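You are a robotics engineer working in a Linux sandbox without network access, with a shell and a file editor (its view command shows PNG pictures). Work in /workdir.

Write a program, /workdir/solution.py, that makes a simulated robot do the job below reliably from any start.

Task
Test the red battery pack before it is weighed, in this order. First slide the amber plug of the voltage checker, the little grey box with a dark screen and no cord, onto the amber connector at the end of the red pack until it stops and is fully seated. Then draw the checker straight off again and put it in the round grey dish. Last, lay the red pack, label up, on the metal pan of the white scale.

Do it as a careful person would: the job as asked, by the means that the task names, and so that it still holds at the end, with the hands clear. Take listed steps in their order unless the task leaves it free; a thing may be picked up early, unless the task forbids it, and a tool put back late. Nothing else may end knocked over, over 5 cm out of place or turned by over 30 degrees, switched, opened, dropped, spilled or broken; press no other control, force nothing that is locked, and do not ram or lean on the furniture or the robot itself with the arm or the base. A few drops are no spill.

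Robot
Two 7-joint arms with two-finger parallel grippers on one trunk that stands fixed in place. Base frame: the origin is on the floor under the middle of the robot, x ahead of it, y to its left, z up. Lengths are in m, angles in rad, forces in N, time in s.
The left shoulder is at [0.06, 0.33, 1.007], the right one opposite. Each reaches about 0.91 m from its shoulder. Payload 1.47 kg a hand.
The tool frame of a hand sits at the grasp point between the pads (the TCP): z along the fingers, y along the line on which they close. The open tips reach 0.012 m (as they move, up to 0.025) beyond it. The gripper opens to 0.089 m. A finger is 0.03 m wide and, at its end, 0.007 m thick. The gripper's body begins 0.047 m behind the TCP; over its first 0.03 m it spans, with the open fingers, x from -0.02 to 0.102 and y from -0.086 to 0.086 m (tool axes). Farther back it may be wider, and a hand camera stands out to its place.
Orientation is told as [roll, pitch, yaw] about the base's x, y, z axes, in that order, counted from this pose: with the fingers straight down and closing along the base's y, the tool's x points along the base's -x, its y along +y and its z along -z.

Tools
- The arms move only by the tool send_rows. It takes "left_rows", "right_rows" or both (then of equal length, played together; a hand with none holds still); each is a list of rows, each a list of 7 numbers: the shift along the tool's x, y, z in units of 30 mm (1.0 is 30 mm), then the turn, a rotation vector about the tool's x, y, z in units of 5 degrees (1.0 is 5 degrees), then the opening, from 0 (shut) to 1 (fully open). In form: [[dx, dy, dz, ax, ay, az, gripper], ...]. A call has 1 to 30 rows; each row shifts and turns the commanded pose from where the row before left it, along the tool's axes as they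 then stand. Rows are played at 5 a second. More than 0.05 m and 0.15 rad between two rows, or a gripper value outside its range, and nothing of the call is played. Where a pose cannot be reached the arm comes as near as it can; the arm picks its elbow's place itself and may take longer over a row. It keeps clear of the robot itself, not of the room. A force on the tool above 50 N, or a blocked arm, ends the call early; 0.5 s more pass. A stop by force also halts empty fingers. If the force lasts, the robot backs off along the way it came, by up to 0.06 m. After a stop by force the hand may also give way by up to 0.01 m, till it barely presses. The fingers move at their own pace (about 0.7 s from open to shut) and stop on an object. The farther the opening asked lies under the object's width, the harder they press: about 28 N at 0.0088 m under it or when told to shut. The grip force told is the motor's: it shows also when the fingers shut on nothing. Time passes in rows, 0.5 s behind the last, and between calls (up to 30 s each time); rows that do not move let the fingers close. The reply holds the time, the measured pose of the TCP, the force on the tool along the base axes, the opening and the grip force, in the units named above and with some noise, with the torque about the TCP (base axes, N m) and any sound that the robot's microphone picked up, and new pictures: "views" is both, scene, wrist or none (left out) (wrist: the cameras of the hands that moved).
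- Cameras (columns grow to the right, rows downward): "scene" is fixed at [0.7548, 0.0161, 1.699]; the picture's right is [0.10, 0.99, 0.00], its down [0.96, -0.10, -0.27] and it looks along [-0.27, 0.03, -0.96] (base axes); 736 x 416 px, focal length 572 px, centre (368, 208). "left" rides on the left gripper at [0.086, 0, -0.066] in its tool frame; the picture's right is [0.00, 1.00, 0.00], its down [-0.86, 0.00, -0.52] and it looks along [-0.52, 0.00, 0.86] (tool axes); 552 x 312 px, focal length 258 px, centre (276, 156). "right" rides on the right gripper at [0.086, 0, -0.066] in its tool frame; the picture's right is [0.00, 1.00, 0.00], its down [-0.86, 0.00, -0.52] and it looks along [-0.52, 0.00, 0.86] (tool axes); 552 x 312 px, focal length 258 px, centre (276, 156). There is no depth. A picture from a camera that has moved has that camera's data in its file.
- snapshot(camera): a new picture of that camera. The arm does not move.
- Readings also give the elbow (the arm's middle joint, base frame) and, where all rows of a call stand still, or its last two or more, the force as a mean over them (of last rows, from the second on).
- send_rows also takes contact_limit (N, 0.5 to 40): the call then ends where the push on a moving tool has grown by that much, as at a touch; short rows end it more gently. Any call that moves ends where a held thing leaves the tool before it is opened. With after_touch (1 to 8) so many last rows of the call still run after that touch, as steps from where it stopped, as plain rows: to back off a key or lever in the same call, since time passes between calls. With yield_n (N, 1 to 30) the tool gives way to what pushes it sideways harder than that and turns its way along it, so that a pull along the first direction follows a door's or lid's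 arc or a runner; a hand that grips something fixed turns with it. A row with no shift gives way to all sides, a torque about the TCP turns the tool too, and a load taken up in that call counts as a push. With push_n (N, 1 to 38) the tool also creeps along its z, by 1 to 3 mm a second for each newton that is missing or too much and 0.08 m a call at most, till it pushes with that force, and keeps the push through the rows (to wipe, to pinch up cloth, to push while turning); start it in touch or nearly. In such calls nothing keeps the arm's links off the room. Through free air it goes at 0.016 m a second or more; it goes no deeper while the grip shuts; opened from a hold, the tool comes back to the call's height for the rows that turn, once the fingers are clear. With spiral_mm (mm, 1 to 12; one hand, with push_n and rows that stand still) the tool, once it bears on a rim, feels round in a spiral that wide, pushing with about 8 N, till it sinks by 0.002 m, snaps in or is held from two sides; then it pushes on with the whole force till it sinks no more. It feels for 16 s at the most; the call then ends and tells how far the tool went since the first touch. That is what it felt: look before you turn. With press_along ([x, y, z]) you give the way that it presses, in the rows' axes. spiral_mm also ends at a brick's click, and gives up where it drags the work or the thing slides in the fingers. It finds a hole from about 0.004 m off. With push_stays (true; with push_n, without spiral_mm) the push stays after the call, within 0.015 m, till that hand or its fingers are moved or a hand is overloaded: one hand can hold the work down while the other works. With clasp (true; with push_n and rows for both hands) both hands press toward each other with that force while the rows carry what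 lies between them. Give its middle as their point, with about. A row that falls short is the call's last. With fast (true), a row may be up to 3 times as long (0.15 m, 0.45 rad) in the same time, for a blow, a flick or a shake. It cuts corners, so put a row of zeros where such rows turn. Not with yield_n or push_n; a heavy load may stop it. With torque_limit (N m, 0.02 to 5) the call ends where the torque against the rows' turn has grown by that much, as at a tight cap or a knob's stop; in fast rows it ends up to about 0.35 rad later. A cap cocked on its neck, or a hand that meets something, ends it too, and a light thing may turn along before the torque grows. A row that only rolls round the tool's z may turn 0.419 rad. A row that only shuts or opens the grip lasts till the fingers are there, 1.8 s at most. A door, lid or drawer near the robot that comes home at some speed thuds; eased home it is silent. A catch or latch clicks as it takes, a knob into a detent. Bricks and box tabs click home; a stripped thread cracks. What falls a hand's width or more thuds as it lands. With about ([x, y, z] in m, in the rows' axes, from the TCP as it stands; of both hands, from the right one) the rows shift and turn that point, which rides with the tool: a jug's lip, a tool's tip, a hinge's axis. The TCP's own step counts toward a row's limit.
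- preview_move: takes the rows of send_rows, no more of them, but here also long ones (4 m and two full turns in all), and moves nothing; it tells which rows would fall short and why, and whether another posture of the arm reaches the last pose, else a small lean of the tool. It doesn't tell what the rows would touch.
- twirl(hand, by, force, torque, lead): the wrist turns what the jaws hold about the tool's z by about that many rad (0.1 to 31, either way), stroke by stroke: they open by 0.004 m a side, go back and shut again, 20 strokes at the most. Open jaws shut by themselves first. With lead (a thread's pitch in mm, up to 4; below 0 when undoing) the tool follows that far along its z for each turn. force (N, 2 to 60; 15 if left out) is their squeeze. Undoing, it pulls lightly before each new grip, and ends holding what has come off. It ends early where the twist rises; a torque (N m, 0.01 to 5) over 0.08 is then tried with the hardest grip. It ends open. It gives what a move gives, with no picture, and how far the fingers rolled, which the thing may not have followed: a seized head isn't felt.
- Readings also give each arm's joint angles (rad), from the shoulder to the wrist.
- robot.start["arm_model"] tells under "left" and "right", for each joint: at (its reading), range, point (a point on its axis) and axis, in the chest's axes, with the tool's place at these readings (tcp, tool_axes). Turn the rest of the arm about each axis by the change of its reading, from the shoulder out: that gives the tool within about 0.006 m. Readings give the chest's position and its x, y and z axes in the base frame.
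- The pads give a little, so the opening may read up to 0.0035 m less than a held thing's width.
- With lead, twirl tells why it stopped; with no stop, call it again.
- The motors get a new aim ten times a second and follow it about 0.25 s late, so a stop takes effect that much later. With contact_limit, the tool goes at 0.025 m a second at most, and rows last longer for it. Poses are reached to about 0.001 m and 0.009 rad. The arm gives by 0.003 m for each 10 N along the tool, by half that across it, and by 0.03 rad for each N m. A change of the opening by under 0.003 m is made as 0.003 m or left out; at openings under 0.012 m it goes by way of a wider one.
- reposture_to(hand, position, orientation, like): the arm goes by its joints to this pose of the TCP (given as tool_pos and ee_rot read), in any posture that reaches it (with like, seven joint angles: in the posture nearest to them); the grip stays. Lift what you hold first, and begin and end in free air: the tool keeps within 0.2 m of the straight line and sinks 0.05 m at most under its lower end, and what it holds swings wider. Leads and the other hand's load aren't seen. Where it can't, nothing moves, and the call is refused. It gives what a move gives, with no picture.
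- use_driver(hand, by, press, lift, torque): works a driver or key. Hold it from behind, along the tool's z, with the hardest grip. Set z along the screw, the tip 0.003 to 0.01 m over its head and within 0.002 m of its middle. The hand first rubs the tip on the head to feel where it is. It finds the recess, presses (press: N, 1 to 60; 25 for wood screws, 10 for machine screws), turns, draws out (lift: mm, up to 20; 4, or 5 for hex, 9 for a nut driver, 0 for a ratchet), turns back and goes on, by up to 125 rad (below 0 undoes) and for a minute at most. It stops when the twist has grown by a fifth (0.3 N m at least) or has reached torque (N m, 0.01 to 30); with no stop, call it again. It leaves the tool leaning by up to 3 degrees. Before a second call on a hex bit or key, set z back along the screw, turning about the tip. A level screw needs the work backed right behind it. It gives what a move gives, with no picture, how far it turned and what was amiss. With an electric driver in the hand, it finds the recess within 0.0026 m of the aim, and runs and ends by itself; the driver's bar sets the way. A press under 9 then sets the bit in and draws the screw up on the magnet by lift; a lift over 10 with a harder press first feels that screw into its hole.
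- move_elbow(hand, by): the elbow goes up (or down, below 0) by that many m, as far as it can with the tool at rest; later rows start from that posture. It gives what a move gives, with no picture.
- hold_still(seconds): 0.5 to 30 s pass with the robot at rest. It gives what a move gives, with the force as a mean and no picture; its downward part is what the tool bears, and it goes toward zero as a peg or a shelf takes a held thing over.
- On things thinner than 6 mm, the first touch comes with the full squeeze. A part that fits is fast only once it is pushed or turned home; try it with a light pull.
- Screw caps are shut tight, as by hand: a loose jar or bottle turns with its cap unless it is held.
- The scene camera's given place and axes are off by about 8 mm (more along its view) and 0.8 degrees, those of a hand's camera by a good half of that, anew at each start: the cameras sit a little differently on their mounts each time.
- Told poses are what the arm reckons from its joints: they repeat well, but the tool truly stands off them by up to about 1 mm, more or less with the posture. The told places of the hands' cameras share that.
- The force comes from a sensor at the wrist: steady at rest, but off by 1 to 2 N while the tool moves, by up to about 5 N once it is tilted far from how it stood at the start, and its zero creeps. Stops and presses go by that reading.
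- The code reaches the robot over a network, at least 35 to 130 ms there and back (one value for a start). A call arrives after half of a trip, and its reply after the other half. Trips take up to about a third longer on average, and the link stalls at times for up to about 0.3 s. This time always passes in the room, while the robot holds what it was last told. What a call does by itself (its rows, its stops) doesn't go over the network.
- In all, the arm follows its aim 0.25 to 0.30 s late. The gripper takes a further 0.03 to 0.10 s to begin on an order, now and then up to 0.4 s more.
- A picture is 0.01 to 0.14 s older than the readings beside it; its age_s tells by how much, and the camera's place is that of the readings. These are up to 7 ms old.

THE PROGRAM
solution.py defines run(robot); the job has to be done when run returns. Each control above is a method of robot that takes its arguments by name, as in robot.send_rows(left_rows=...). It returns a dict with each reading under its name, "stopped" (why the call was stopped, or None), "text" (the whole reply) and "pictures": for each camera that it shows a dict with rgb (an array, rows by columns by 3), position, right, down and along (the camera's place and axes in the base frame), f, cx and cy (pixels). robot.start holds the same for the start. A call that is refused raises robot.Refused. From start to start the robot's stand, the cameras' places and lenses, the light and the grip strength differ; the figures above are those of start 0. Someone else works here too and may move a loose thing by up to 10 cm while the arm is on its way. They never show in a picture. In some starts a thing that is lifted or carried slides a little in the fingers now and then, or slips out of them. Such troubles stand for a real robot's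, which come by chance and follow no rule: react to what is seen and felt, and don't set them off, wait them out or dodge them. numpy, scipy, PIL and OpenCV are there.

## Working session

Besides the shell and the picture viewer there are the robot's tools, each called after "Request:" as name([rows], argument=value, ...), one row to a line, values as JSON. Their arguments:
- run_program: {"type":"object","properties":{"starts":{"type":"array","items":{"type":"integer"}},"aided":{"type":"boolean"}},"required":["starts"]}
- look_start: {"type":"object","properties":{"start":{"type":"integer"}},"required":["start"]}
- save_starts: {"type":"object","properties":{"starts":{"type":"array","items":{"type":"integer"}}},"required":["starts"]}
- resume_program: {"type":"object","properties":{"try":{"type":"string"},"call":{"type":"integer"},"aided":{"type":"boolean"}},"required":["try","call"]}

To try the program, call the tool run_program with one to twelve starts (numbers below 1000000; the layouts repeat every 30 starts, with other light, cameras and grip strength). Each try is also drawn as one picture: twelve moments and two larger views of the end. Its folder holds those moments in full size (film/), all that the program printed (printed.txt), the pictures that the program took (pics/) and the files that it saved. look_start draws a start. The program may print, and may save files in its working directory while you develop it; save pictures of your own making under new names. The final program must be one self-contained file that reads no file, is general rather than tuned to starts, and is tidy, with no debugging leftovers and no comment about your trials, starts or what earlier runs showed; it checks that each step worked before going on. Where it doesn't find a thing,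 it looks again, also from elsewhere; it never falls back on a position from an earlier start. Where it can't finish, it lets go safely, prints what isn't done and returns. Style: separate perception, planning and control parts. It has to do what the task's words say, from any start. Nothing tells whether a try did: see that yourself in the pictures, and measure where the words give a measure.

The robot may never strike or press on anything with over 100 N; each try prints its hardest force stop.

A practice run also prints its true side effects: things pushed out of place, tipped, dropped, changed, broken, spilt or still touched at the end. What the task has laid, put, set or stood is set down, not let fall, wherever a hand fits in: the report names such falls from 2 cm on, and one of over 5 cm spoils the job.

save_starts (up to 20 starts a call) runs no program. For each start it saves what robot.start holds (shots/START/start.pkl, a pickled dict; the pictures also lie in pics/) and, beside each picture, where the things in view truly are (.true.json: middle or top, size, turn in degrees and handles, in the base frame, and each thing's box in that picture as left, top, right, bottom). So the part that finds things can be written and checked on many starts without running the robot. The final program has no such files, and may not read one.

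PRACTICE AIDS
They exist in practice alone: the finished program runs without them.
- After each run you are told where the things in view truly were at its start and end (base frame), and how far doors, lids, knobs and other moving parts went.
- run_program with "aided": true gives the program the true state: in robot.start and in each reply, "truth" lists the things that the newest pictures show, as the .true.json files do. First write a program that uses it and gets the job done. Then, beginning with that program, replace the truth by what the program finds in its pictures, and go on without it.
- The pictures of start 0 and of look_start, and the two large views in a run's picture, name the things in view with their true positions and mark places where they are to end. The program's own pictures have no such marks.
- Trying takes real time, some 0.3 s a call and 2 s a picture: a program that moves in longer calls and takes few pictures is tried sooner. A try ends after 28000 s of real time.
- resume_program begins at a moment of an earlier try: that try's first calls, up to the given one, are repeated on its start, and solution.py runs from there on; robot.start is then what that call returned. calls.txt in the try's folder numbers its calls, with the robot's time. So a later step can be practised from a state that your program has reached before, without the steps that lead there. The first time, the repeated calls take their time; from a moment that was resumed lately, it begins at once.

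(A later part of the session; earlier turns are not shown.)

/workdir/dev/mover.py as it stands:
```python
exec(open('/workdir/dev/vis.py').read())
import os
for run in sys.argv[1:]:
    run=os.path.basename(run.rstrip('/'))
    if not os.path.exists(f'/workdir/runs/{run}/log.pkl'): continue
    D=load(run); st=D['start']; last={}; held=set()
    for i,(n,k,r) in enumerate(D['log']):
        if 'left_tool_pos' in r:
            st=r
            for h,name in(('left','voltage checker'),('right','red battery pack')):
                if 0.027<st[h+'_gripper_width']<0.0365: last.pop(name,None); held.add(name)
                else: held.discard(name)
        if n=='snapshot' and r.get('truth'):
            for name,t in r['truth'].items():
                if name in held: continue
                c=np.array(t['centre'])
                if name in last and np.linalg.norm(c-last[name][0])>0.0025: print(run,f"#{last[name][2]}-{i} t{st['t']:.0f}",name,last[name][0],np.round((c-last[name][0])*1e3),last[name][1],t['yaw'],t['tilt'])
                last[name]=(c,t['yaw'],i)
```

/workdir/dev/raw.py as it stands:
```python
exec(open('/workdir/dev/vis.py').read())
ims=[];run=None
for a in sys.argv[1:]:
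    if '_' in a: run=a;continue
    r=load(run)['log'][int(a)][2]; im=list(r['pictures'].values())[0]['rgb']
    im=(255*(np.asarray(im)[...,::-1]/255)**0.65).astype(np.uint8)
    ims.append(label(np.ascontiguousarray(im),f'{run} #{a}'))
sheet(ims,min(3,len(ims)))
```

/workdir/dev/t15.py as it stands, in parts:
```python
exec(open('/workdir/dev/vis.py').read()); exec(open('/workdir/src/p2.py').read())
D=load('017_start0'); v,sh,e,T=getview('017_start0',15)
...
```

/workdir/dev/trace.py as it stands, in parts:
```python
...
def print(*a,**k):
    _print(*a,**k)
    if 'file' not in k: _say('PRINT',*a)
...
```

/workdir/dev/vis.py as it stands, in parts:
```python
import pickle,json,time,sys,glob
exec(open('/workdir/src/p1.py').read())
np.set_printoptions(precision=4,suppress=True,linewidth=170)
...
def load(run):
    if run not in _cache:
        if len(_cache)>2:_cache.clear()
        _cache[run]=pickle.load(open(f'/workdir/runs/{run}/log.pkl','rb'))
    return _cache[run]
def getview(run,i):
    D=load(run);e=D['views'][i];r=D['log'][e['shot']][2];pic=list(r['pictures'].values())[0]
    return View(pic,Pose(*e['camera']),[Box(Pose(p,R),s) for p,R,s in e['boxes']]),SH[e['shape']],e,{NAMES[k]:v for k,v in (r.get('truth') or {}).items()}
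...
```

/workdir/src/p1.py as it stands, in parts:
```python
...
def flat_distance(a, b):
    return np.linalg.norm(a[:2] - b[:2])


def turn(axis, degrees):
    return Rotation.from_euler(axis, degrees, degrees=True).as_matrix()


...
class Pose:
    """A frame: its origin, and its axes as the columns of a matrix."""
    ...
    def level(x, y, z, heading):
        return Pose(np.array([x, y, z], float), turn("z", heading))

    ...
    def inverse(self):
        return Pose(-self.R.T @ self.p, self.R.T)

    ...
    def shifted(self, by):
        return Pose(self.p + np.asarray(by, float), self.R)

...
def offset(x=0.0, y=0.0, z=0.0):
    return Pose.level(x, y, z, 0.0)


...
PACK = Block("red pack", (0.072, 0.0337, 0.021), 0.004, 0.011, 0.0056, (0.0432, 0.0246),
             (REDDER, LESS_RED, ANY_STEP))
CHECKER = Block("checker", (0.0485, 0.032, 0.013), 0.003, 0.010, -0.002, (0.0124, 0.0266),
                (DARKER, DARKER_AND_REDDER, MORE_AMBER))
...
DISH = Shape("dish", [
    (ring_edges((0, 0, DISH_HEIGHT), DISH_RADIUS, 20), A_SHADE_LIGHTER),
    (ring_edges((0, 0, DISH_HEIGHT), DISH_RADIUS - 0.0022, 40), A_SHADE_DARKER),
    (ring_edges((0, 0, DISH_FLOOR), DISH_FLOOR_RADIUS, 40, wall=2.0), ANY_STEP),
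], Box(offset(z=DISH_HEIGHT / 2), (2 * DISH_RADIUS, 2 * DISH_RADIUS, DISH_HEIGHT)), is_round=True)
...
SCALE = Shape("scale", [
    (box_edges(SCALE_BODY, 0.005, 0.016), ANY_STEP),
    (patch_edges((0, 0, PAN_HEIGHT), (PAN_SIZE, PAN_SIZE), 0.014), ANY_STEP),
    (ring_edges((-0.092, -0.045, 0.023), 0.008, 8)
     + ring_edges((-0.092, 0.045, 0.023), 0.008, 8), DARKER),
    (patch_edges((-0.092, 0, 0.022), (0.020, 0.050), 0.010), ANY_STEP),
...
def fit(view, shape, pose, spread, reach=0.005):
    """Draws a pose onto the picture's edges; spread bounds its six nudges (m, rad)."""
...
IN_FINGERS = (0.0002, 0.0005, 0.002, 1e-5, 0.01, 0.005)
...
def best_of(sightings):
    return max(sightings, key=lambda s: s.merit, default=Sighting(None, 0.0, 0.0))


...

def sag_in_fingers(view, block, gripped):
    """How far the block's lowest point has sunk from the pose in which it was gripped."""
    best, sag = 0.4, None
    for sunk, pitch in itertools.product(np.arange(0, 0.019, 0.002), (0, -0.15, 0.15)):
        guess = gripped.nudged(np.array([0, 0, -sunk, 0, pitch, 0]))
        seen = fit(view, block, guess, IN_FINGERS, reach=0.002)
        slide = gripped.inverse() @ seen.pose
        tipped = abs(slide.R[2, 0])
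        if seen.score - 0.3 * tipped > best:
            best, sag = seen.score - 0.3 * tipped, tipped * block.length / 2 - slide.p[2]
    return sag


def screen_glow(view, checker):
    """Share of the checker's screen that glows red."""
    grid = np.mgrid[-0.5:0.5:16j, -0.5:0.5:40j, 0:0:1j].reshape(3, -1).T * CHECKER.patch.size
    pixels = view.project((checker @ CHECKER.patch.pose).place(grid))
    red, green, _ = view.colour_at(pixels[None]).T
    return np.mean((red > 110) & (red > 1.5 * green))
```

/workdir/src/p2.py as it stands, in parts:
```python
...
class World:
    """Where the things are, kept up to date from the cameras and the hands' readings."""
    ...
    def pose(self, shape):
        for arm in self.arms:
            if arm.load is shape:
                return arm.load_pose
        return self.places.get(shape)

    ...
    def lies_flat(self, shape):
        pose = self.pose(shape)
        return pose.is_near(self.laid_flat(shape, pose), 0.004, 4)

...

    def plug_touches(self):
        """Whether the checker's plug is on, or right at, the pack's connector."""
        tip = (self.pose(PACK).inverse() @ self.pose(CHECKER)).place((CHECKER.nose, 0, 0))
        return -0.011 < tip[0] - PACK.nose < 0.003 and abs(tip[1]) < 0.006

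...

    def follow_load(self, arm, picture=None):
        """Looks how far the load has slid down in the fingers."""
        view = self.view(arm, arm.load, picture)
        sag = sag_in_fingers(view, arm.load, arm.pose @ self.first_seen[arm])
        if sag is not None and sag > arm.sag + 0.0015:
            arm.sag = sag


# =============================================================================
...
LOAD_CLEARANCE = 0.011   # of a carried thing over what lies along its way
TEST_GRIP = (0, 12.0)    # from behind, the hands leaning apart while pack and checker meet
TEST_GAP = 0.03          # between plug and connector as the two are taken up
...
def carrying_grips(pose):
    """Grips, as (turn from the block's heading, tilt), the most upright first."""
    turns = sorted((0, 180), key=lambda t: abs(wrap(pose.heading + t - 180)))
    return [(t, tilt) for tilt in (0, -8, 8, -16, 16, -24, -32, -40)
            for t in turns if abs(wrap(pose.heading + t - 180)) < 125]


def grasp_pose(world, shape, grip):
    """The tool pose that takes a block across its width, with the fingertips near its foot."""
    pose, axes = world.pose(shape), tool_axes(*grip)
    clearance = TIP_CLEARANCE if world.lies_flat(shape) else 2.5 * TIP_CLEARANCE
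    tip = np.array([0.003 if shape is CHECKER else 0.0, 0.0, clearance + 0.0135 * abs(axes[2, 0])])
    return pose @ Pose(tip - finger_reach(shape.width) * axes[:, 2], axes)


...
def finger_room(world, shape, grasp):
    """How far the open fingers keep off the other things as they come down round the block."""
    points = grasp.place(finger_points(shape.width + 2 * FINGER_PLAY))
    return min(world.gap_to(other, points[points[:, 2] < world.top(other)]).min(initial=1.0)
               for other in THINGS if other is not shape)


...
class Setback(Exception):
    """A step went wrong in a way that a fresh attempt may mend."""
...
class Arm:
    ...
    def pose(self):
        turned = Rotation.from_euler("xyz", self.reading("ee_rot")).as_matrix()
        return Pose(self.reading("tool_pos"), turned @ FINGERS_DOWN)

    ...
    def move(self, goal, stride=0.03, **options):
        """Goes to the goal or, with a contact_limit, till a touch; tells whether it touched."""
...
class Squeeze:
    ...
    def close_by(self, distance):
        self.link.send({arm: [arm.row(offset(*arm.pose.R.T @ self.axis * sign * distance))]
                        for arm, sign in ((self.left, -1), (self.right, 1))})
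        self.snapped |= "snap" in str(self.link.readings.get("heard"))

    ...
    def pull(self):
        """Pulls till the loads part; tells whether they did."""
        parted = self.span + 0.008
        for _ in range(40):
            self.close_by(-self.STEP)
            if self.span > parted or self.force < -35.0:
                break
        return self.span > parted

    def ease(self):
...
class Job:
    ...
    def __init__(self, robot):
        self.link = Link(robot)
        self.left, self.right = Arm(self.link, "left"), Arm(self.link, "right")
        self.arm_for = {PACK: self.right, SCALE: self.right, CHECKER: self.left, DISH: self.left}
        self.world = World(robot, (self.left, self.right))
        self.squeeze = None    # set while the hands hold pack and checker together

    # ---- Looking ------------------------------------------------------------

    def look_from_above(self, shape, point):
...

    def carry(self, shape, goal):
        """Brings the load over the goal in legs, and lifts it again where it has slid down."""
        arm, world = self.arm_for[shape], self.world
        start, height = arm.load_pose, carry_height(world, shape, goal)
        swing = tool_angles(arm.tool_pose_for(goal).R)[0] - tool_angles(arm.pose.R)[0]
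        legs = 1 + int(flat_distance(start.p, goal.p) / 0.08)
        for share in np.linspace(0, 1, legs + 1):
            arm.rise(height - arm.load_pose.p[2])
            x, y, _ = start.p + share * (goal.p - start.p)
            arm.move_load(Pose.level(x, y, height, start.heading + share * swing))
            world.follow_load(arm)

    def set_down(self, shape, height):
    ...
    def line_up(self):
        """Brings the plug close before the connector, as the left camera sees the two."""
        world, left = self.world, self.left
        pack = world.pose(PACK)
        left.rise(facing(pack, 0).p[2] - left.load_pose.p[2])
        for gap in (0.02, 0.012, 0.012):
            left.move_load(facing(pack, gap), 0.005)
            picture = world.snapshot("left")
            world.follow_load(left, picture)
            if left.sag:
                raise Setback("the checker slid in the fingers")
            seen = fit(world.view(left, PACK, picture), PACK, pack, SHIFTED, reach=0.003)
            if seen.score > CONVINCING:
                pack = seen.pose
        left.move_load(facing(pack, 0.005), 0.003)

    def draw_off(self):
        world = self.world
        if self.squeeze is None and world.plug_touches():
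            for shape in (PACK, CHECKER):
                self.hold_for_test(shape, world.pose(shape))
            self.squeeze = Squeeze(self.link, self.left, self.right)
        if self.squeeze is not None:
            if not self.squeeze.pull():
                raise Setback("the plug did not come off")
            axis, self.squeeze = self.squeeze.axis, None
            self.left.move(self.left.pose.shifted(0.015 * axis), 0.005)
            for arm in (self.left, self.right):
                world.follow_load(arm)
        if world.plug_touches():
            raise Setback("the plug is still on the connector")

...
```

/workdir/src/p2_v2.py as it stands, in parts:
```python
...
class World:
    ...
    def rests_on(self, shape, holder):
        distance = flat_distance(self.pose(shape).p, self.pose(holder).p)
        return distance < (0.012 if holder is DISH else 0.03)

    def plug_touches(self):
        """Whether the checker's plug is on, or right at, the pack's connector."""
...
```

```bash
cd /workdir && python dev/mover.py runs/019*; grep -n -A75 "INJECT drop red" runs/019_start5/trace.txt | cut -c1-230; echo; grep -n -B14 -A6 "fell short" runs/019_start2/trace.txt | cut -c1-230
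```

```text
019_start0 #15-19 t30 voltage checker [0.621 0.17  0.756] [-56.  -7.   0.] -90.0 -104.0 90
019_start1 #137-141 t182 voltage checker [0.605 0.102 0.766] [ 60. -33. -10.] 173.0 170.0 90
019_start3 #157-161 t193 red battery pack [ 0.61  -0.051  0.76 ] [84. -4.  0.] 179.0 -179.0 90
019_start5 #211-213 t271 bench scale [ 0.64  -0.26   0.761] [  5. -65.   0.] -90.0 -91.0 0
124: 225.2 PRINT INJECT drop red pack 76
125- 227.1 PRINT Setback: the red pack slipped out of the fingers
126- 227.1 # 178 clear_hands
127- 229.8 # 180 survey
128- 234.5     glimpse {'red pack': array([ 0.656, -0.141]), 'checker': array([0.6033, 0.2191]), 'dish': array([0.6043, 0.2159]), 'scale': array([ 0.6725, -0.2588])}
129- 234.5 # 184 locate scale [ 0.6725 -0.2588  0.7501]
130- 240.7     v46 confirm True scale n11 s0.76 sh1.00 (664.0 -260.0 750.1 h-0.3 p-0.0 r-0.0) d (-0.4 -0.1 0.0 h0.0 p-0.0 r-0.0) err [0.  0.1 0.1] tilt0 yaw-90.0
131- 240.7 # 187 locate red pack [ 0.656  -0.141   0.7501]
132- 243.0     v47 confirm True red pack n41 s0.83 sh1.00 (646.7 -140.1 750.1 h88.2 p-0.0 r-0.0) d (-0.4 -0.1 -0.0 h0.0 p-0.0 r-0.0) err [-0.2  0.4  0.1] tilt90 yaw178.0
133- 245.9 # 191 locate dish [0.6043 0.2159 0.7501]
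134- 248.3     v48 confirm True dish n6 s0.62 sh1.00 (590.3 219.7 750.1 h-0.0 p-0.0 r0.0) d (-0.0 0.0 -0.0 h-0.0 p-0.0 r0.0) err [-0.7 -0.3  0.1] tilt0 yaw-90.0
135- 248.3 # 194 locate checker [0.6033 0.2191 0.7501]
136- 249.9     v49 confirm True checker n42 s0.68 sh1.00 (590.5 221.2 752.5 h-84.2 p-2.1 r0.1) d (0.4 -0.0 -1.6 h-0.1 p-2.1 r0.1) err [ 0.  -0.8  0.7] tilt90 yaw-174.0
137- 252.9 PRINT   deliver red pack (646.7 -140.1 750.1 h88.2 p-0.0 r-0.0)
138- 252.9 # 198 deliver red pack scale
139- 252.9 # 199 try_pick red pack (180, 0)
140- 256.9     v50 confirm True red pack n1 s0.88 sh1.00 (646.9 -139.9 750.1 h88.4 p0.0 r-0.0) d (0.2 -0.3 0.0 h0.2 p0.0 r-0.0) err [0.1 0.6 0.1] tilt90 yaw178.0
141- 262.5     v51 confirm True red pack n1 s0.74 sh1.00 (646.7 -140.1 750.1 h88.5 p-0.0 r0.0) d (-0.2 0.2 0.0 h0.1 p-0.0 r0.0) err [-0.1  0.4  0.1] tilt90 yaw178.0
142- 264.3     v52 grasp red pack n1 s0.77 sh0.78 (647.9 -140.1 749.9 h88.6 p-0.2 r0.2) d (0.1 -0.2 -0.2 h0.3 p-0.2 r-0.0) err [-0.   0.4 -0.1] tilt90 yaw178.0
143- 264.3 # 207 carry red pack (663.8 -265.5 780.1 h88.3 p0.0 r0.0)
144- 267.0     v53 follow sag0.0 red pack n30 s0.85 sh0.78 (647.3 -140.1 790.5 h88.7 p-0.4 r-0.2) d (0.2 -0.1 8.1 h0.1 p-0.1 r-0.0) err [0.4 1.4 0.5] tilt90 yaw178.0
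145- 269.0     v54 follow sag0.0 red pack n30 s0.44 sh0.79 (657.3 -201.4 775.9 h88.6 p8.8 r0.1) d (0.3 -0.4 -0.1 h-0.1 p0.5 r-0.0) err [  0.4 -17.9  28. ] tilt125 yaw178.0
146- 271.0     v55 follow sag23.6 red pack n30 s0.48 sh0.80 (664.1 -266.0 772.6 h88.8 p8.8 r0.3) d (0.3 -0.5 -4.0 h0.2 p0.4 r0.0) err [  0.2 -18.6  25.8] tilt125 yaw178.0
147- 271.0     v56 confirm False scale n1 s0.18 sh0.87 (670.3 -260.7 750.1 h-0.6 p0.0 r-0.0) d (6.3 -0.7 -0.0 h-0.3 p0.0 r-0.0) err [ 1.3 64.6  0.1] tilt0 yaw-91.0
148- 271.0     v57 spot False scale n10 s0.43 sh0.46 (667.2 -324.2 748.6 h-5.3 p-0.0 r-0.0) d (-5.3 -4.8 -1.5 h0.7 p-0.0 r-0.0) err [-1.7  3.  -1.4] tilt0 yaw-91.0
149- 271.0 PRINT Setback: the scale is not where it was
150- 271.0 # 215 clear_hands
151- 271.0 # 215 put_back right
152- 271.0 # 215 carry red pack (646.7 -140.1 750.1 h88.5 p-0.0 r0.0)
153- 274.0     v58 follow sag23.6 red pack n30 s0.50 sh0.79 (664.1 -265.2 797.0 h88.6 p8.5 r-0.3) d (0.2 -0.4 -1.5 h0.0 p0.1 r-0.0) err [  0.3 -17.7  26.2] tilt125 yaw178.0
154- 275.9     v59 follow sag23.6 red pack n30 s0.41 sh0.79 (655.7 -203.1 796.9 h88.6 p8.7 r-0.3) d (0.1 0.2 -1.1 h0.0 p0.3 r0.0) err [ -0.2 -16.6  32. ] tilt129 yaw178.0
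155- 278.1   # 221 send_rows stopped: stopped in row 5 (right hand): the held thing left the tool; the commanded pose is now the measured one heard: None
156- 278.1 PRINT Setback: the red pack slipped out of the fingers
157- 278.1 # 221 clear_hands
158- 281.0 # 223 survey
159- 284.3     glimpse {'red pack': array([ 0.6575, -0.103 ]), 'checker': array([0.6033, 0.2192]), 'dish': array([0.6043, 0.2159]), 'scale': array([ 0.6761, -0.3242])}
160- 284.3 # 226 locate scale [ 0.6761 -0.3242  0.7501]
161- 290.2     v60 confirm True scale n11 s0.80 sh1.00 (668.5 -325.9 750.1 h-1.6 p-0.0 r-0.0) d (-0.2 0.0 0.0 h0.0 p-0.0 r-0.0) err [-0.5 -0.3  0.1] tilt0 yaw-91.0
162- 290.2 # 229 locate red pack [ 0.6575 -0.103   0.7501]
163- 293.1     v61 confirm True red pack n41 s0.88 sh1.00 (648.2 -101.3 750.1 h93.0 p-0.0 r-0.0) d (-0.5 0.3 -0.0 h-0.1 p-0.0 r-0.0) err [-0.1  1.2  0.1] tilt90 yaw-177.0
164- 296.9 # 233 locate dish [0.6043 0.2159 0.7501]
165- 299.1     v62 confirm True dish n6 s0.65 sh1.00 (590.5 219.5 750.1 h-0.0 p-0.0 r0.0) d (-0.0 0.0 -0.0 h-0.0 p-0.0 r0.0) err [-0.5 -0.5  0.1] tilt0 yaw-90.0
166- 299.1 # 236 locate checker [0.6033 0.2192 0.7501]
167- 300.6     v63 confirm True checker n42 s0.67 sh1.00 (590.6 221.3 752.4 h-84.0 p-2.4 r0.1) d (0.5 0.0 -1.7 h-0.0 p-2.4 r0.1) err [ 0.1 -0.7  0.6] tilt90 yaw-174.0
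168- 303.5 PRINT   deliver red pack (648.2 -101.3 750.1 h93.0 p-0.0 r-0.0)
169- 303.5 # 240 deliver red pack scale
170- 303.5 # 241 try_pick red pack (0, 0)
171- 308.1     v64 confirm True red pack n1 s0.89 sh1.00 (648.2 -101.4 750.1 h92.7 p0.0 r-0.0) d (-0.2 0.0 -0.0 h-0.3 p0.0 r-0.0) err [-0.   1.1  0.1] tilt90 yaw-177.0
172- 313.6     v65 confirm True red pack n1 s0.75 sh1.00 (648.3 -101.2 750.1 h93.3 p-0.0 r-0.0) d (0.2 -0.1 0.0 h0.6 p-0.0 r-0.0) err [-0.   1.3  0.1] tilt90 yaw-177.0
173- 314.9     v66 grasp red pack n1 s0.76 sh0.75 (648.1 -101.1 750.1 h93.0 p-0.2 r0.4) d (0.1 -0.2 0.0 h0.5 p-0.2 r-0.0) err [-0.2  1.4  0.1] tilt90 yaw-177.0
174- 314.9 # 249 carry red pack (668.7 -331.4 780.1 h92.4 p0.0 r0.0)
175- 317.5     v67 follow sag0.0 red pack n30 s0.80 sh0.76 (647.7 -100.9 791.4 h93.0 p-0.3 r-0.1) d (0.0 0.4 2.0 h0.0 p-0.1 r-0.0) err [0.4 1.6 0.4] tilt90 yaw-177.0
176- 319.3   # 253 send_rows stopped: stopped in row 5 (right hand): the held thing left the tool; the commanded pose is now the measured one heard: None
177- 319.3 PRINT Setback: the red pack slipped out of the fingers
178- 319.3 # 253 clear_hands
179- 322.5 # 255 survey
180- 327.1     glimpse {'red pack': array([ 0.6825, -0.1354]), 'checker': array([0.6033, 0.2193]), 'dish': array([0.6043, 0.2159]), 'scale': array([ 0.6761, -0.3242])}
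181- 327.1 # 259 locate scale [ 0.6761 -0.3242  0.7501]
182- 332.9     v68 confirm True scale n11 s0.81 sh1.00 (668.4 -325.6 750.1 h-1.7 p-0.0 r-0.0) d (-0.3 0.1 0.0 h0.1 p-0.0 r-0.0) err [-0.6  0.1  0.1] tilt0 yaw-91.0
183- 332.9 # 262 locate red pack [ 0.6825 -0.1354  0.7501]
184- 335.8     v69 confirm True red pack n41 s0.86 sh1.00 (673.9 -133.9 750.1 h82.6 p-0.0 r-0.0) d (-0.1 -0.0 -0.0 h-0.0 p-0.0 r-0.0) err [0.6 0.5 0.1] tilt90 yaw173.0
185- 338.9 # 266 locate dish [0.6043 0.2159 0.7501]
186- 341.2     v70 confirm True dish n6 s0.60 sh1.00 (590.5 219.8 750.1 h-0.0 p-0.0 r0.0) d (-0.0 0.0 -0.0 h-0.0 p-0.0 r0.0) err [-0.5 -0.2  0.1] tilt0 yaw-90.0
187- 341.2 # 269 locate checker [0.6033 0.2193 0.7501]
188- 342.7     v71 confirm True checker n42 s0.69 sh1.00 (590.7 221.4 751.8 h-83.8 p-3.2 r-0.1) d (-0.1 0.0 -0.0 h0.1 p0.2 r0.1) err [ 0.2 -0.6  0. ] tilt90 yaw-174.0
189- 346.3 PRINT   deliver red pack (673.9 -133.9 750.1 h82.6 p-0.0 r-0.0)
190- 346.3 # 273 deliver red pack scale
191- 346.3 # 274 try_pick red pack (180, 0)
192- 350.1     v72 confirm True red pack n1 s0.92 sh1.00 (673.3 -133.5 750.1 h82.4 p-0.0 r-0.0) d (0.3 0.7 -0.0 h-0.2 p-0.0 r-0.0) err [-0.   0.9  0.1] tilt90 yaw173.0
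193- 355.7     v73 confirm True red pack n1 s0.76 sh1.00 (673.6 -133.8 750.1 h82.5 p-0.0 r-0.0) d (-0.2 -0.3 0.0 h0.1 p-0.0 r-0.0) err [0.3 0.6 0.1] tilt90 yaw173.0
194- 357.4     v74 grasp red pack n1 s0.80 sh0.78 (672.4 -133.4 750.2 h82.4 p-0.1 r0.0) d (0.3 0.1 0.1 h-0.1 p-0.1 r0.0) err [0.1 1.1 0.2] tilt90 yaw173.0
195- 357.4 # 282 carry red pack (667.7 -331.1 780.1 h82.5 p0.0 r0.0)
196- 360.1     v75 follow sag0.0 red pack n30 s0.83 sh0.77 (672.3 -133.2 791.6 h82.6 p-0.0 r-0.1) d (0.1 -0.2 4.2 h0.2 p0.1 r0.0) err [0.  0.3 0.6] tilt90 yaw173.0
197- 362.1     v76 follow sag0.0 red pack n30 s0.83 sh0.77 (670.6 -199.3 792.0 h82.3 p0.2 r0.3) d (0.1 0.1 2.1 h-0.2 p0.0 r0.0) err [ 0.4  1.1 -0.1] tilt90 yaw173.0
198- 364.1     v77 follow sag0.0 red pack n30 s0.85 sh0.77 (668.6 -264.8 791.0 h82.2 p-0.1 r0.2) d (0.3 -0.2 8.2 h0.1 p-0.2 r0.0) err [0.4 0.7 0. ] tilt90 yaw172.0
199- 366.0     v78 follow sag0.0 red pack n30 s0.86 sh0.77 (668.0 -330.7 791.3 h82.5 p-0.7 r-0.1) d (0.4 -0.2 8.2 h0.1 p-0.4 r-0.0) err [0.7 0.7 0.3] tilt90 yaw173.0

70- 110.5       sq -3.0 F14.3 span 86.3 [-2.  15.3  3.3] [  1.4 -13.2   0.6]
71- 111.3       sq -3.0 F10.5 span 86.3 [-0.9 11.   1. ] [ 1.  -9.9  0.4]
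72- 112.1       sq -3.0 F7.2 span 86.3 [-1.   7.6  0.3] [ 0.3 -6.8  0.5]
73- 112.9       sq -2.9 F4.3 span 86.5 [-1.1  4.6 -0.3] [ 1.2 -3.9  0.4]
74- 113.7       sq -1.7 F2.7 span 86.3 [-1.1  3.3  0.6] [ 0.9 -2.   0. ]
75- 114.5       sq -1.1 F1.4 span 86.5 [-1.4  1.7 -0.3] [ 1.2 -1.  -0.3]
76- 114.5 # 103 draw_off
77- 115.4       sq -1.5 F-1.6 span 86.6 [-1.4 -1.2  0.1] [ 1.1  2.1 -0.2]
78- 116.2       sq -1.5 F-3.3 span 86.6 [-1.6 -3.2  0.1] [ 0.9  3.5 -0.3]
79- 116.9       sq -1.5 F-4.8 span 86.8 [-1.4 -4.5 -0.1] [ 0.8  5.2 -0.2]
80- 117.7       sq -1.5 F-6.6 span 87.1 [-1.6 -6.4  0. ] [ 1.   6.9 -0.2]
81- 118.5       sq -1.5 F-8.1 span 87.2 [-1.3 -7.8 -0.1] [ 1.   8.4 -0.5]
82- 119.4   # 109 send_rows stopped:  heard: pop
83- 119.4       sq -1.5 F1.0 span 111.2 [0.1 1.1 1.6] [ 0.7 -0.9  0.4]
84: 120.8 PRINT Setback: the left hand fell short of its goal
85- 120.8 # 110 clear_hands
86- 120.8 # 110 put_back left
87- 122.4   # 111 send_rows stopped: stopped in row 5 (left hand): the force on the tool changed by as much as was asked; the commanded pose now lies on the row's line, as far along as th heard: None
88- 126.0 # 114 put_back right
89- 127.1   # 115 send_rows stopped: stopped in row 3 (right hand): the force on the tool changed by as much as was asked; the commanded pose now lies on the row's line, as far along as t heard: None
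90- 130.6 # 118 survey
```

```bash
cd /workdir && cat > dev/calls.py <<'E'
exec(open('/workdir/dev/vis.py').read())
D=load(sys.argv[1]); h=sys.argv[4] if len(sys.argv)>4 else 'right'
for i in range(int(sys.argv[2]),int(sys.argv[3])):
    n,k,r=D['log'][i]
    if 't' not in r: print(i,n); continue
    T=r.get('truth') or {}
    print(i,n,len(k.get(h+'_rows',[])),{a:b for a,b in k.items() if 'rows' not in a},r['t'],r[h+'_tool_pos'],r[h+'_contact_force'],r[h+'_ft_torque'],r[h+'_gripper_width'],r[h+'_gripper_force'],r.get('heard') or '',[(a[:4],t['centre'],t['tilt'],t['foot_top_z']) for a,t in T.items() if a[:4] in(('red ','benc') if h=='right' else ('volt','grey'))])
E
python dev/calls.py 019_start5 205 222; python dev/raw.py 019_start5 209 211 213; cat dev/slides.py; python dev/slides.py runs/01[4689]_* 2>&1 | tail -50
```

```text
205 send_rows 1 {} 264.3 [0.6477, -0.1401, 0.7781] [-0.1, 0.0, 0.3] [0.0, -0.07, 0.0] 0.034 28.2  []
206 snapshot
207 send_rows 4 {} 265.9 [0.648, -0.1402, 0.8192] [-0.2, -0.4, -1.1] [0.05, -0.04, 0.0] 0.034 27.8  []
208 send_rows 2 {} 267.0 [0.6469, -0.1404, 0.8185] [0.0, -0.2, -0.9] [0.01, 0.01, 0.0] 0.034 28.2  []
209 snapshot
210 send_rows 5 {} 269.0 [0.6567, -0.2018, 0.8202] [-0.9, 1.6, 1.2] [0.02, -0.07, 0.03] 0.034 28.5  []
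211 snapshot
212 send_rows 5 {} 271.0 [0.6636, -0.2658, 0.8188] [-0.8, 1.0, 2.8] [0.07, 0.01, -0.03] 0.034 27.7  []
213 snapshot
214 snapshot
215 send_rows 3 {} 272.9 [0.6627, -0.2666, 0.842] [0.3, -0.1, -1.1] [-0.03, 0.04, -0.02] 0.034 27.9  []
216 send_rows 2 {} 274.0 [0.6633, -0.2652, 0.8427] [0.0, 0.3, -0.5] [-0.08, 0.01, -0.01] 0.034 27.9  []
217 snapshot
218 send_rows 5 {} 275.9 [0.6554, -0.2031, 0.8422] [-0.3, -0.5, -1.3] [0.04, -0.04, 0.0] 0.034 28.2  []
219 snapshot
220 send_rows 5 {} 278.1 [0.6468, -0.1398, 0.8431] [-0.1, -0.5, 0.5] [0.07, -0.01, -0.01] 0.0 22.1  []
221 send_rows 4 {} 279.6 [0.6473, -0.1399, 0.8826] [-0.4, 0.2, 0.3] [-0.03, -0.06, -0.01] 0.0 22.3  []
exec(open('/workdir/dev/vis.py').read())
import os
for run in sys.argv[1:]:
    run=os.path.basename(run.rstrip('/'))
    if not os.path.exists(f'/workdir/runs/{run}/log.pkl'): continue
    D=load(run); st=D['start']; ref={}; out=[]
    for i,(n,k,r) in enumerate(D['log']):
        if 'left_tool_pos' in r:
            st=r
            for h in('left','right'):
                if not 0.027<st[h+'_gripper_width']<0.0365 and h in ref: ref.pop(h)
        if n=='snapshot' and r.get('truth'):
            for h,name in(('left','voltage checker'),('right','red battery pack')):
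                if 0.027<st[h+'_gripper_width']<0.0365 and name in r['truth']:
                    t=r['truth'][name]; T=tool(st,h); p=T.inverse().place(t['centre'])*1e3; tl=t['tilt']-tool_angles(T.R)[1]*0
                    if h not in ref: ref[h]=(p,t['tilt'],tool_angles(T.R)[1])
                    d=p-ref[h][0]
                    if np.abs(d).max()>1.6 or abs(abs(t['tilt']-ref[h][1])-abs(tool_angles(T.R)[1]-ref[h][2]))>2.5: out.append(f"  #{i} t{st['t']:.0f} {h} d{np.round(d,1)} tilt {t['tilt']} hand {tool_angles(T.R)[1]-ref[h][2]:.1f}")
    print(run,len(out)); print('\n'.join(out[:12]))

016_start18 3
  #147 t167 right d[0.5 0.6 4.2] tilt 91 hand -0.1
  #150 t170 right d[ 1.  -0.3  3.2] tilt 91 hand -0.1
  #151 t170 right d[ 1.  -0.3  3.2] tilt 91 hand -0.1
016_start19 2
  #28 t40 left d[-0.6  0.5  4.1] tilt 91 hand 0.1
  #50 t67 right d[-0.1  0.4  4.7] tilt 90 hand 0.2
016_start20 0

018_start21 0

018_start22 0

018_start23 0

018_start24 0

018_start25 0

018_start26 2
  #122 t132 left d[ 0.9 -0.5  4.2] tilt 91 hand 0.2
  #123 t132 left d[ 0.9 -0.5  4.2] tilt 91 hand 0.2
019_start0 5
  #35 t47 left d[-0.1  0.5  2.5] tilt 91 hand 0.4
  #56 t74 right d[ 0.2 -0.   3. ] tilt 91 hand 0.1
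  #59 t78 right d[0.1 0.  3.5] tilt 90 hand 0.3
  #221 t271 right d[0.3 0.1 4. ] tilt 91 hand 0.0
  #222 t271 right d[0.3 0.1 5. ] tilt 91 hand 0.0
019_start1 4
  #30 t46 left d[-0.5  0.1  4.4] tilt 91 hand 0.2
  #52 t76 right d[ 0.1 -1.6  1.7] tilt 90 hand -0.1
  #217 t282 right d[0.  0.3 3.1] tilt 91 hand -25.4
  #218 t282 right d[0.  0.3 3.1] tilt 91 hand -25.4
019_start2 3
  #51 t66 right d[ 1.6 -0.4 -0.6] tilt 90 hand 0.1
  #182 t215 left d[-0.6  0.3  3.5] tilt 91 hand -27.1
  #183 t215 left d[0.4 0.3 3.5] tilt 91 hand -27.1
019_start3 0

019_start4 0

019_start5 7
  #51 t73 right d[ 0.6 -0.5 12.7] tilt 90 hand -0.2
  #54 t76 right d[ 0.5 -1.  12.6] tilt 90 hand -0.2
  #211 t269 right d[18.7 -0.5 23.1] tilt 125 hand -0.1
  #213 t271 right d[18.7 -0.3 22.7] tilt 125 hand 0.0
  #214 t271 right d[18.7 -0.3 22.7] tilt 125 hand 0.0
  #217 t274 right d[18.2 -0.4 23.6] tilt 125 hand 0.0
  #219 t276 right d[17.1 -0.5 26.1] tilt 129 hand 0.0
```

View /workdir/v/a.png

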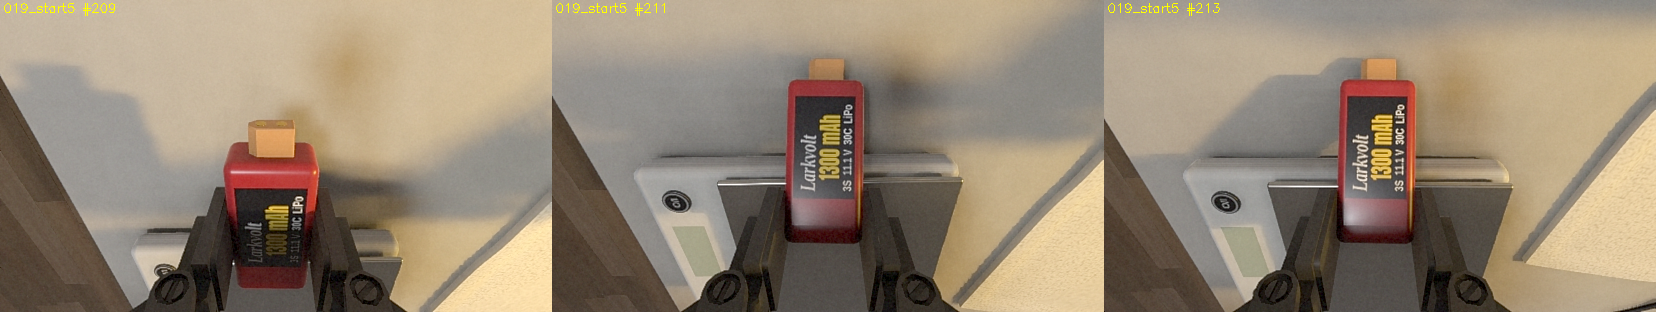

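```bash
cd /workdir && cat > dev/t16.py <<'E'
exec(open('/workdir/dev/vis.py').read())
import os
out=[]
for run in sorted(glob.glob('/workdir/runs/01[4689]_*')+glob.glob('/workdir/runs/015_*')):
    run=os.path.basename(run)
    if not os.path.exists(f'/workdir/runs/{run}/log.pkl'): continue
    D=load(run); first={}
    for i,e in enumerate(D['views']):
        if not e['tag'].startswith(('grasp','follow')): continue
        v,sh,e,T=getview(run,i); cam=v.camera
        if e['tag']=='grasp': first[sh]=(cam.inverse()@Pose(*e['pose']),e['score']); continue
        g=cam@first[sh][0]
        b=max((fit(v,sh,g@offset(z=-s),IN_FINGERS,reach=0.002) for s in np.arange(0,0.019,0.002)),key=lambda s:s.score)
        sl=g.inverse()@b.pose
        out.append((run,i,sh.name,b.score,first[sh][1],-sl.p[2]*1e3,np.degrees(np.arcsin(sl.R[2,0])),T[sh]['tilt'] if sh in T else None))
pickle.dump(out,open('/workdir/dev/t16.pkl','wb'))
for n in('red pack','checker'):
    o=sorted([x for x in out if x[2]==n],key=lambda x:x[3]); print(n,len(o))
    for x in o[:14]: print('  ',x[0],x[1],'s%.2f first%.2f sag%.1f pitch%.1f'%x[3:7],x[7])
    print('  max pitch',sorted(round(abs(x[6]),1) for x in o)[-8:],'sags',sorted({round(x[5]) for x in o}))
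E
python dev/t16.py
```

```text
red pack 209
   019_start5 54 s0.36 first0.77 sag16.7 pitch-0.2 125
   019_start5 59 s0.36 first0.77 sag18.6 pitch-0.1 129
   019_start5 55 s0.40 first0.77 sag18.5 pitch1.1 125
   019_start5 58 s0.41 first0.77 sag18.2 pitch0.8 125
   016_start101 14 s0.54 first0.76 sag16.3 pitch2.4 89
   016_start101 13 s0.55 first0.76 sag16.5 pitch2.0 90
   016_start13 28 s0.61 first0.55 sag-0.1 pitch0.1 90
   019_start0 58 s0.62 first0.43 sag5.5 pitch-0.7 91
   018_start23 30 s0.63 first0.57 sag0.1 pitch0.1 90
   016_start13 36 s0.63 first0.55 sag-0.4 pitch-1.0 90
   018_start26 16 s0.63 first0.84 sag-0.1 pitch-0.1 90
   018_start21 30 s0.65 first0.60 sag0.1 pitch0.0 90
   018_start23 40 s0.66 first0.57 sag-0.4 pitch-1.2 90
   016_start20 14 s0.66 first0.87 sag-0.1 pitch-0.1 90
  max pitch [np.float64(1.1), np.float64(1.2), np.float64(1.2), np.float64(1.3), np.float64(1.3), np.float64(1.3), np.float64(2.0), np.float64(2.4)] sags [-1, 0, 3, 4, 5, 13, 15, 16, 17, 18, 19]
checker 252
   014_start10 27 s0.50 first0.62 sag0.1 pitch0.0 90
   018_start26 25 s0.52 first0.67 sag0.0 pitch-0.1 90
   019_start0 30 s0.54 first0.67 sag-0.0 pitch-0.2 90
   014_start4 36 s0.55 first0.73 sag0.0 pitch0.2 90
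   018_start26 31 s0.56 first0.67 sag0.1 pitch0.0 90
   014_start4 38 s0.56 first0.73 sag-0.0 pitch0.2 90
   018_start21 25 s0.56 first0.65 sag-0.0 pitch0.0 90
   014_start6 27 s0.56 first0.70 sag0.1 pitch-0.3 90
   019_start0 28 s0.56 first0.67 sag0.0 pitch0.0 90
   014_start10 25 s0.56 first0.62 sag0.0 pitch-0.1 90
   018_start26 27 s0.58 first0.67 sag0.1 pitch0.0 90
   018_start22 27 s0.58 first0.69 sag0.0 pitch-0.4 90
   018_start21 23 s0.58 first0.65 sag0.1 pitch-0.0 90
   018_start25 25 s0.58 first0.72 sag0.1 pitch0.1 90
  max pitch [np.float64(0.9), np.float64(1.1), np.float64(1.3), np.float64(1.3), np.float64(1.3), np.float64(1.3), np.float64(1.4), np.float64(1.7)] sags [0, 1, 2, 3, 4]
```

```bash
cd /workdir && python dev/calls.py 019_start2 104 113 left | cut -c1-200; python dev/calls.py 019_start2 104 113 right | cut -c1-200; grep -h -A1 "heard: pop" runs/01[4689]*/trace.txt | grep sq | cut -c1-60; grep -h -B1 "heard: pop" runs/01[4689]*/trace.txt | grep sq | cut -c1-60 | head -12
```

```text
104 send_rows 1 {} 116.2 [0.6108, 0.0338, 0.7839] [-1.6, -3.2, 0.1] [0.33, -0.08, 0.16] 0.032 27.4  []
105 send_rows 1 {} 116.9 [0.6104, 0.0339, 0.7838] [-1.4, -4.5, -0.1] [0.29, -0.05, 0.17] 0.032 28.4  []
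106 send_rows 1 {} 117.7 [0.6099, 0.0336, 0.7839] [-1.6, -6.4, 0.0] [0.26, -0.08, 0.2] 0.032 28.0  []
107 send_rows 1 {} 118.5 [0.6099, 0.034, 0.7845] [-1.3, -7.8, -0.1] [0.19, -0.03, 0.22] 0.032 28.0  []
108 send_rows 1 {} 119.4 [0.6143, 0.0466, 0.7838] [0.1, 1.1, 1.6] [-0.03, -0.02, 0.0] 0.032 27.3 pop []
109 send_rows 4 {} 120.8 [0.6116, 0.0574, 0.7844] [-0.5, 0.3, 0.3] [-0.02, -0.08, 0.01] 0.032 28.0  []
110 send_rows 8 {'contact_limit': 3} 122.4 [0.6121, 0.0571, 0.7798] [-0.5, 0.3, 1.0] [-0.05, -0.11, 0.03] 0.032 28.1  []
111 send_rows 1 {} 123.4 [0.6113, 0.0577, 0.7797] [-0.4, 0.5, 0.6] [-0.06, -0.06, 0.01] 0.0386 0.1  []
112 send_rows 4 {} 124.8 [0.6115, 0.0574, 0.8197] [-0.7, 0.3, 0.5] [-0.02, -0.11, 0.02] 0.0386 0.0  []
104 send_rows 1 {} 116.2 [0.6107, -0.0528, 0.7787] [0.9, 3.5, -0.3] [-0.41, -0.04, -0.24] 0.0339 27.8  []
105 send_rows 1 {} 116.9 [0.6103, -0.0529, 0.7787] [0.8, 5.2, -0.2] [-0.37, -0.06, -0.24] 0.0339 27.4  []
106 send_rows 1 {} 117.7 [0.6097, -0.0535, 0.7788] [1.0, 6.9, -0.2] [-0.33, -0.03, -0.26] 0.0339 28.2  []
107 send_rows 1 {} 118.5 [0.6097, -0.0532, 0.7792] [1.0, 8.4, -0.5] [-0.26, -0.03, -0.28] 0.0339 27.9  []
108 send_rows 1 {} 119.4 [0.6125, -0.0646, 0.7789] [0.7, -0.9, 0.4] [-0.06, 0.06, 0.03] 0.0339 28.5 pop []
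109 send_rows 0 {} 120.8 [0.6104, -0.0615, 0.7786] [-0.3, 0.4, 0.1] [-0.08, 0.0, -0.01] 0.0339 28.1  []
110 send_rows 0 {'contact_limit': 3} 122.4 [0.6104, -0.0616, 0.7786] [-0.4, 0.0, -0.3] [-0.04, -0.03, -0.02] 0.0339 27.1  []
111 send_rows 0 {} 123.4 [0.6104, -0.0616, 0.7786] [-0.3, 0.4, -0.1] [-0.1, -0.02, -0.02] 0.0339 28.5  []
112 send_rows 0 {} 124.8 [0.6104, -0.0616, 0.7786] [-0.2, 0.4, 0.0] [-0.09, -0.04, -0.02] 0.0339 27.8  []
 125.4       sq -1.5 F1.0 span 111.8 [1.3 1.  0.3] [ 0.4 -1.
 124.2       sq -1.5 F-0.0 span 98.9 [ 0.1  0.  -0.2] [ 0.1 
 122.8       sq -1.5 F-0.1 span 103.3 [ 0.4  0.  -0.1] [ 0.1
 125.3       sq -1.5 F-0.1 span 101.9 [ 0.2  0.  -0.3] [-0.1
 194.9       sq -1.5 F0.1 span 105.9 [0.6 0.2 0.2] [0.1 0.1 
 120.2       sq -1.5 F-0.0 span 102.6 [ 0.2  0.7 -0.3] [-0.3
 125.0       sq -1.5 F-0.1 span 96.3 [-0.7  0.2  0.3] [0.4 0
 120.8       sq -1.5 F0.1 span 103.8 [ 0.   0.5 -0.1] [-0.1 
 130.6       sq -1.5 F0.0 span 100.0 [0.  0.  0.2] [-0.4 -0.
 126.8       sq -1.5 F-0.3 span 103.0 [ 0.1 -0.1  0. ] [ 0.4
 127.7       sq -1.5 F-0.3 span 101.2 [-0.1 -0.5 -1. ] [ 0. 
 124.2       sq -1.5 F-0.8 span 103.7 [-0.4 -0.5 -0.4] [0.1 
 127.7       sq -1.5 F-0.2 span 102.0 [ 0.2  0.1 -0.1] [-0.8
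 117.2       sq -1.5 F0.2 span 100.9 [0.2 0.5 0. ] [0.6 0.  
 116.8       sq -1.5 F0.3 span 97.4 [0.  0.1 0. ] [ 0.9 -0.6
 135.2       sq -1.5 F0.1 span 107.5 [-0.3  0.1 -0.5] [-0.2 
 117.7       sq -1.5 F-8.9 span 86.4 [-2.5 -9.   0.4] [ 1.9 
 116.0       sq -1.5 F0.5 span 93.9 [ 0.3  0.5 -0.3] [ 0.3 -
 127.8       sq -1.5 F-0.0 span 110.0 [-0.1  0.2 -0.7] [ 0.7
 123.5       sq -1.5 F0.8 span 105.2 [ 0.   0.9 -0.2] [ 0.  
 122.9       sq -1.5 F0.2 span 104.7 [-0.1  0.2 -0.3] [ 0.1 
 124.7       sq -1.5 F0.0 span 97.7 [0.5 0.4 0.1] [-0.1 -0.1
 127.8       sq -1.5 F0.2 span 102.0 [ 0.   0.  -0.4] [-0.1 
 123.1       sq -1.5 F-0.1 span 103.2 [ 0.1 -1.1  0.3] [-0.7
 136.1       sq -1.5 F-0.1 span 105.3 [-0.5 -0.1  0.5] [-1.1
 133.9       sq -1.5 F-0.2 span 100.2 [ 0.2  0.  -0.8] [-0.4
 119.4       sq -1.5 F1.0 span 111.2 [0.1 1.1 1.6] [ 0.7 -0.
 128.6       sq -1.5 F0.2 span 108.4 [ 0.1 -0.1 -0.6] [ 0.1 
 123.1       sq -1.5 F0.2 span 99.7 [ 0.4  0.5 -0.4] [-0.3 -
 133.7       sq -1.5 F-0.3 span 95.9 [-0.5  0.5 -0.8] [-0.5 
 124.6       sq -1.5 F-9.2 span 86.4 [ 1.9 -9.1 -0.9] [-2.1 
 122.6       sq -1.5 F-6.1 span 89.2 [ 0.2 -6.2 -0.6] [-0.7 
 121.9       sq -1.5 F-9.1 span 86.8 [-0.7 -9.  -1.3] [ 0.9 
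 124.3       sq -1.5 F-6.2 span 88.1 [ 2.1 -6.4 -0.8] [-1.9 
 193.3       sq -1.5 F-8.8 span 84.9 [ 1.5 -8.9 -0.8] [-0.6 
 119.3       sq -1.5 F-7.2 span 89.0 [ 0.4 -7.  -0.6] [-0.7 
 123.9       sq -1.5 F-3.8 span 88.8 [ 0.2 -4.1 -0.2] [-0.1 
 119.3       sq -1.5 F-7.2 span 88.0 [ 1.4 -7.1 -0.7] [-1.9 
 129.8       sq -1.5 F-5.7 span 89.6 [ 0.8 -5.9 -0.7] [-0.7 
 125.2       sq -1.5 F-5.0 span 87.8 [ 2.  -4.8 -0.7] [-1.7 
 126.6       sq -1.5 F-6.1 span 87.7 [ 0.1 -6.1 -1.1] [-0.1 
 122.6       sq -1.5 F-7.5 span 88.1 [-0.4 -7.5 -1.6] [0.5 7
```

```bash
cd /workdir && python - <<'E'
s=open('src/p1.py').read()
a=s.index("def sag_in_fingers"); b=s.index("def screen_glow")
s=s[:a]+'''def sag_in_fingers(view, block, gripped):
    """How far the block has sunk from the pose in which it was gripped; None if it hangs askew."""
    seen = best_of(fit(view, block, gripped @ offset(z=-sunk), IN_FINGERS, reach=0.002)
                   for sunk in np.arange(0, 0.019, 0.002))
    return -(gripped.inverse() @ seen.pose).p[2] if seen.merit > 0.44 else None


'''+s[b:]
open('src/p1.py','w').write(s)
s=open('src/p2.py').read()
a=s.index("    def follow_load"); b=s.index("\n\n# ====",a)
s=s[:a]+'''    def follow_load(self, arm, picture=None):
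        """Looks how far the load has slid down in the fingers; tells whether it is still secure."""
        view = self.view(arm, arm.load, picture)
        sag = sag_in_fingers(view, arm.load, arm.pose @ self.first_seen[arm])
        if sag is not None and sag > arm.sag + 0.0015:
            arm.sag = sag
        return sag is not None and sag < 0.6 * arm.load.height
'''+s[b:]
s=s.replace('''        legs = 1 + int(flat_distance(start.p, goal.p) / 0.08)''','''        legs = 1 + int(flat_distance(start.p, goal.p) / LONGEST_LEG)''')
s=s.replace('''start.heading + share * swing))
            world.follow_load(arm)
''','''start.heading + share * swing))
            self.check_load(arm)
''')
s=s.replace('''    def carry(self, shape, goal):''','''    def check_load(self, arm):
        if not self.world.follow_load(arm):
            raise Setback(f"the {arm.load.name} has slid too far in the fingers")

    def carry(self, shape, goal):''')
s=s.replace('''            world.follow_load(left, picture)
            if left.sag:
''','''            if not world.follow_load(left, picture) or left.sag:
''')
s=s.replace('''            axis, self.squeeze = self.squeeze.axis, None
            self.left.move(self.left.pose.shifted(0.015 * axis), 0.005)
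            for arm in (self.left, self.right):
                world.follow_load(arm)
''','''            self.squeeze = None
            for arm in (self.left, self.right):
                self.check_load(arm)
''')
s=s.replace('''        """Pulls till the loads part; tells whether they did."""
        parted = self.span + 0.008
        for _ in range(40):
            self.close_by(-self.STEP)
            if self.span > parted or self.force < -35.0:
                break
        return self.span > parted
''','''        """Pulls till the loads part, and draws them clear; tells whether they did."""
        parted = self.span + 0.008
        for _ in range(40):
            self.close_by(-self.STEP)
            if self.span > parted:
                for _ in range(2):
                    self.close_by(-0.003)
                return True
            if self.force < -35.0:
                break
        return False
''')
s=s.replace('''TEST_GRIP = ''','''LONGEST_LEG = 0.035      # of a carry, between two looks at the load
TEST_GRIP = ''',1)
a=s.index("        pose = self.pose(shape)\n        distance = flat_distance(pose.p, self.pose(holder).p)"); b=s.index("    def plug_touches")
s=s[:a]+'''        distance = flat_distance(self.pose(shape).p, self.pose(holder).p)
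        return distance < 0.02 and self.lies_flat(shape)

'''+s[b:]
open('src/p2.py','w').write(s)
E
cat > dev/t17.py <<'E'
exec(open('/workdir/dev/vis.py').read()); exec(open('/workdir/src/p2.py').read())
for (x,y,z,h,p),dy in(((596.5,248.1,761.6,-74.1,-23.2),.27),((597.7,147.7,762.7,-79.4,-23.6),.17),((593.5,143.4,763,-83.9,-26.9),.17),((595.9,178.7,770.3,-90,-2.4),.22)):
    w=World.__new__(World); w.arms=(); w.bench=0.7495
    w.places={DISH:Pose.level(.59,dy,.7495,0),SCALE:Pose.level(.66,-.3,.7495,0),PACK:Pose.level(.6,-.1,.7495,0),CHECKER:Pose(np.array([x,y,z])/1e3,turn('ZY',[h,p]))}
    for g in carrying_grips(w.pose(CHECKER))[:4]:
        print(g,round(finger_room(w,CHECKER,grasp_pose(w,CHECKER,g))*1e3,1),end=' | ')
    print()
E
python dev/t17.py
```

```text
(180, 0) 0.0 | (0, 0) 0.0 | (180, -8) 0.0 | (0, -8) 0.0 | 
(180, 0) 0.0 | (0, 0) 0.0 | (180, -8) 0.0 | (0, -8) 0.0 | 
(180, 0) 0.0 | (0, 0) 0.0 | (180, -8) 0.0 | (0, -8) 0.0 | 
(0, 0) 396.0 | (180, 0) 396.0 | (0, -8) 395.9 | (180, -8) 411.2 | 
```

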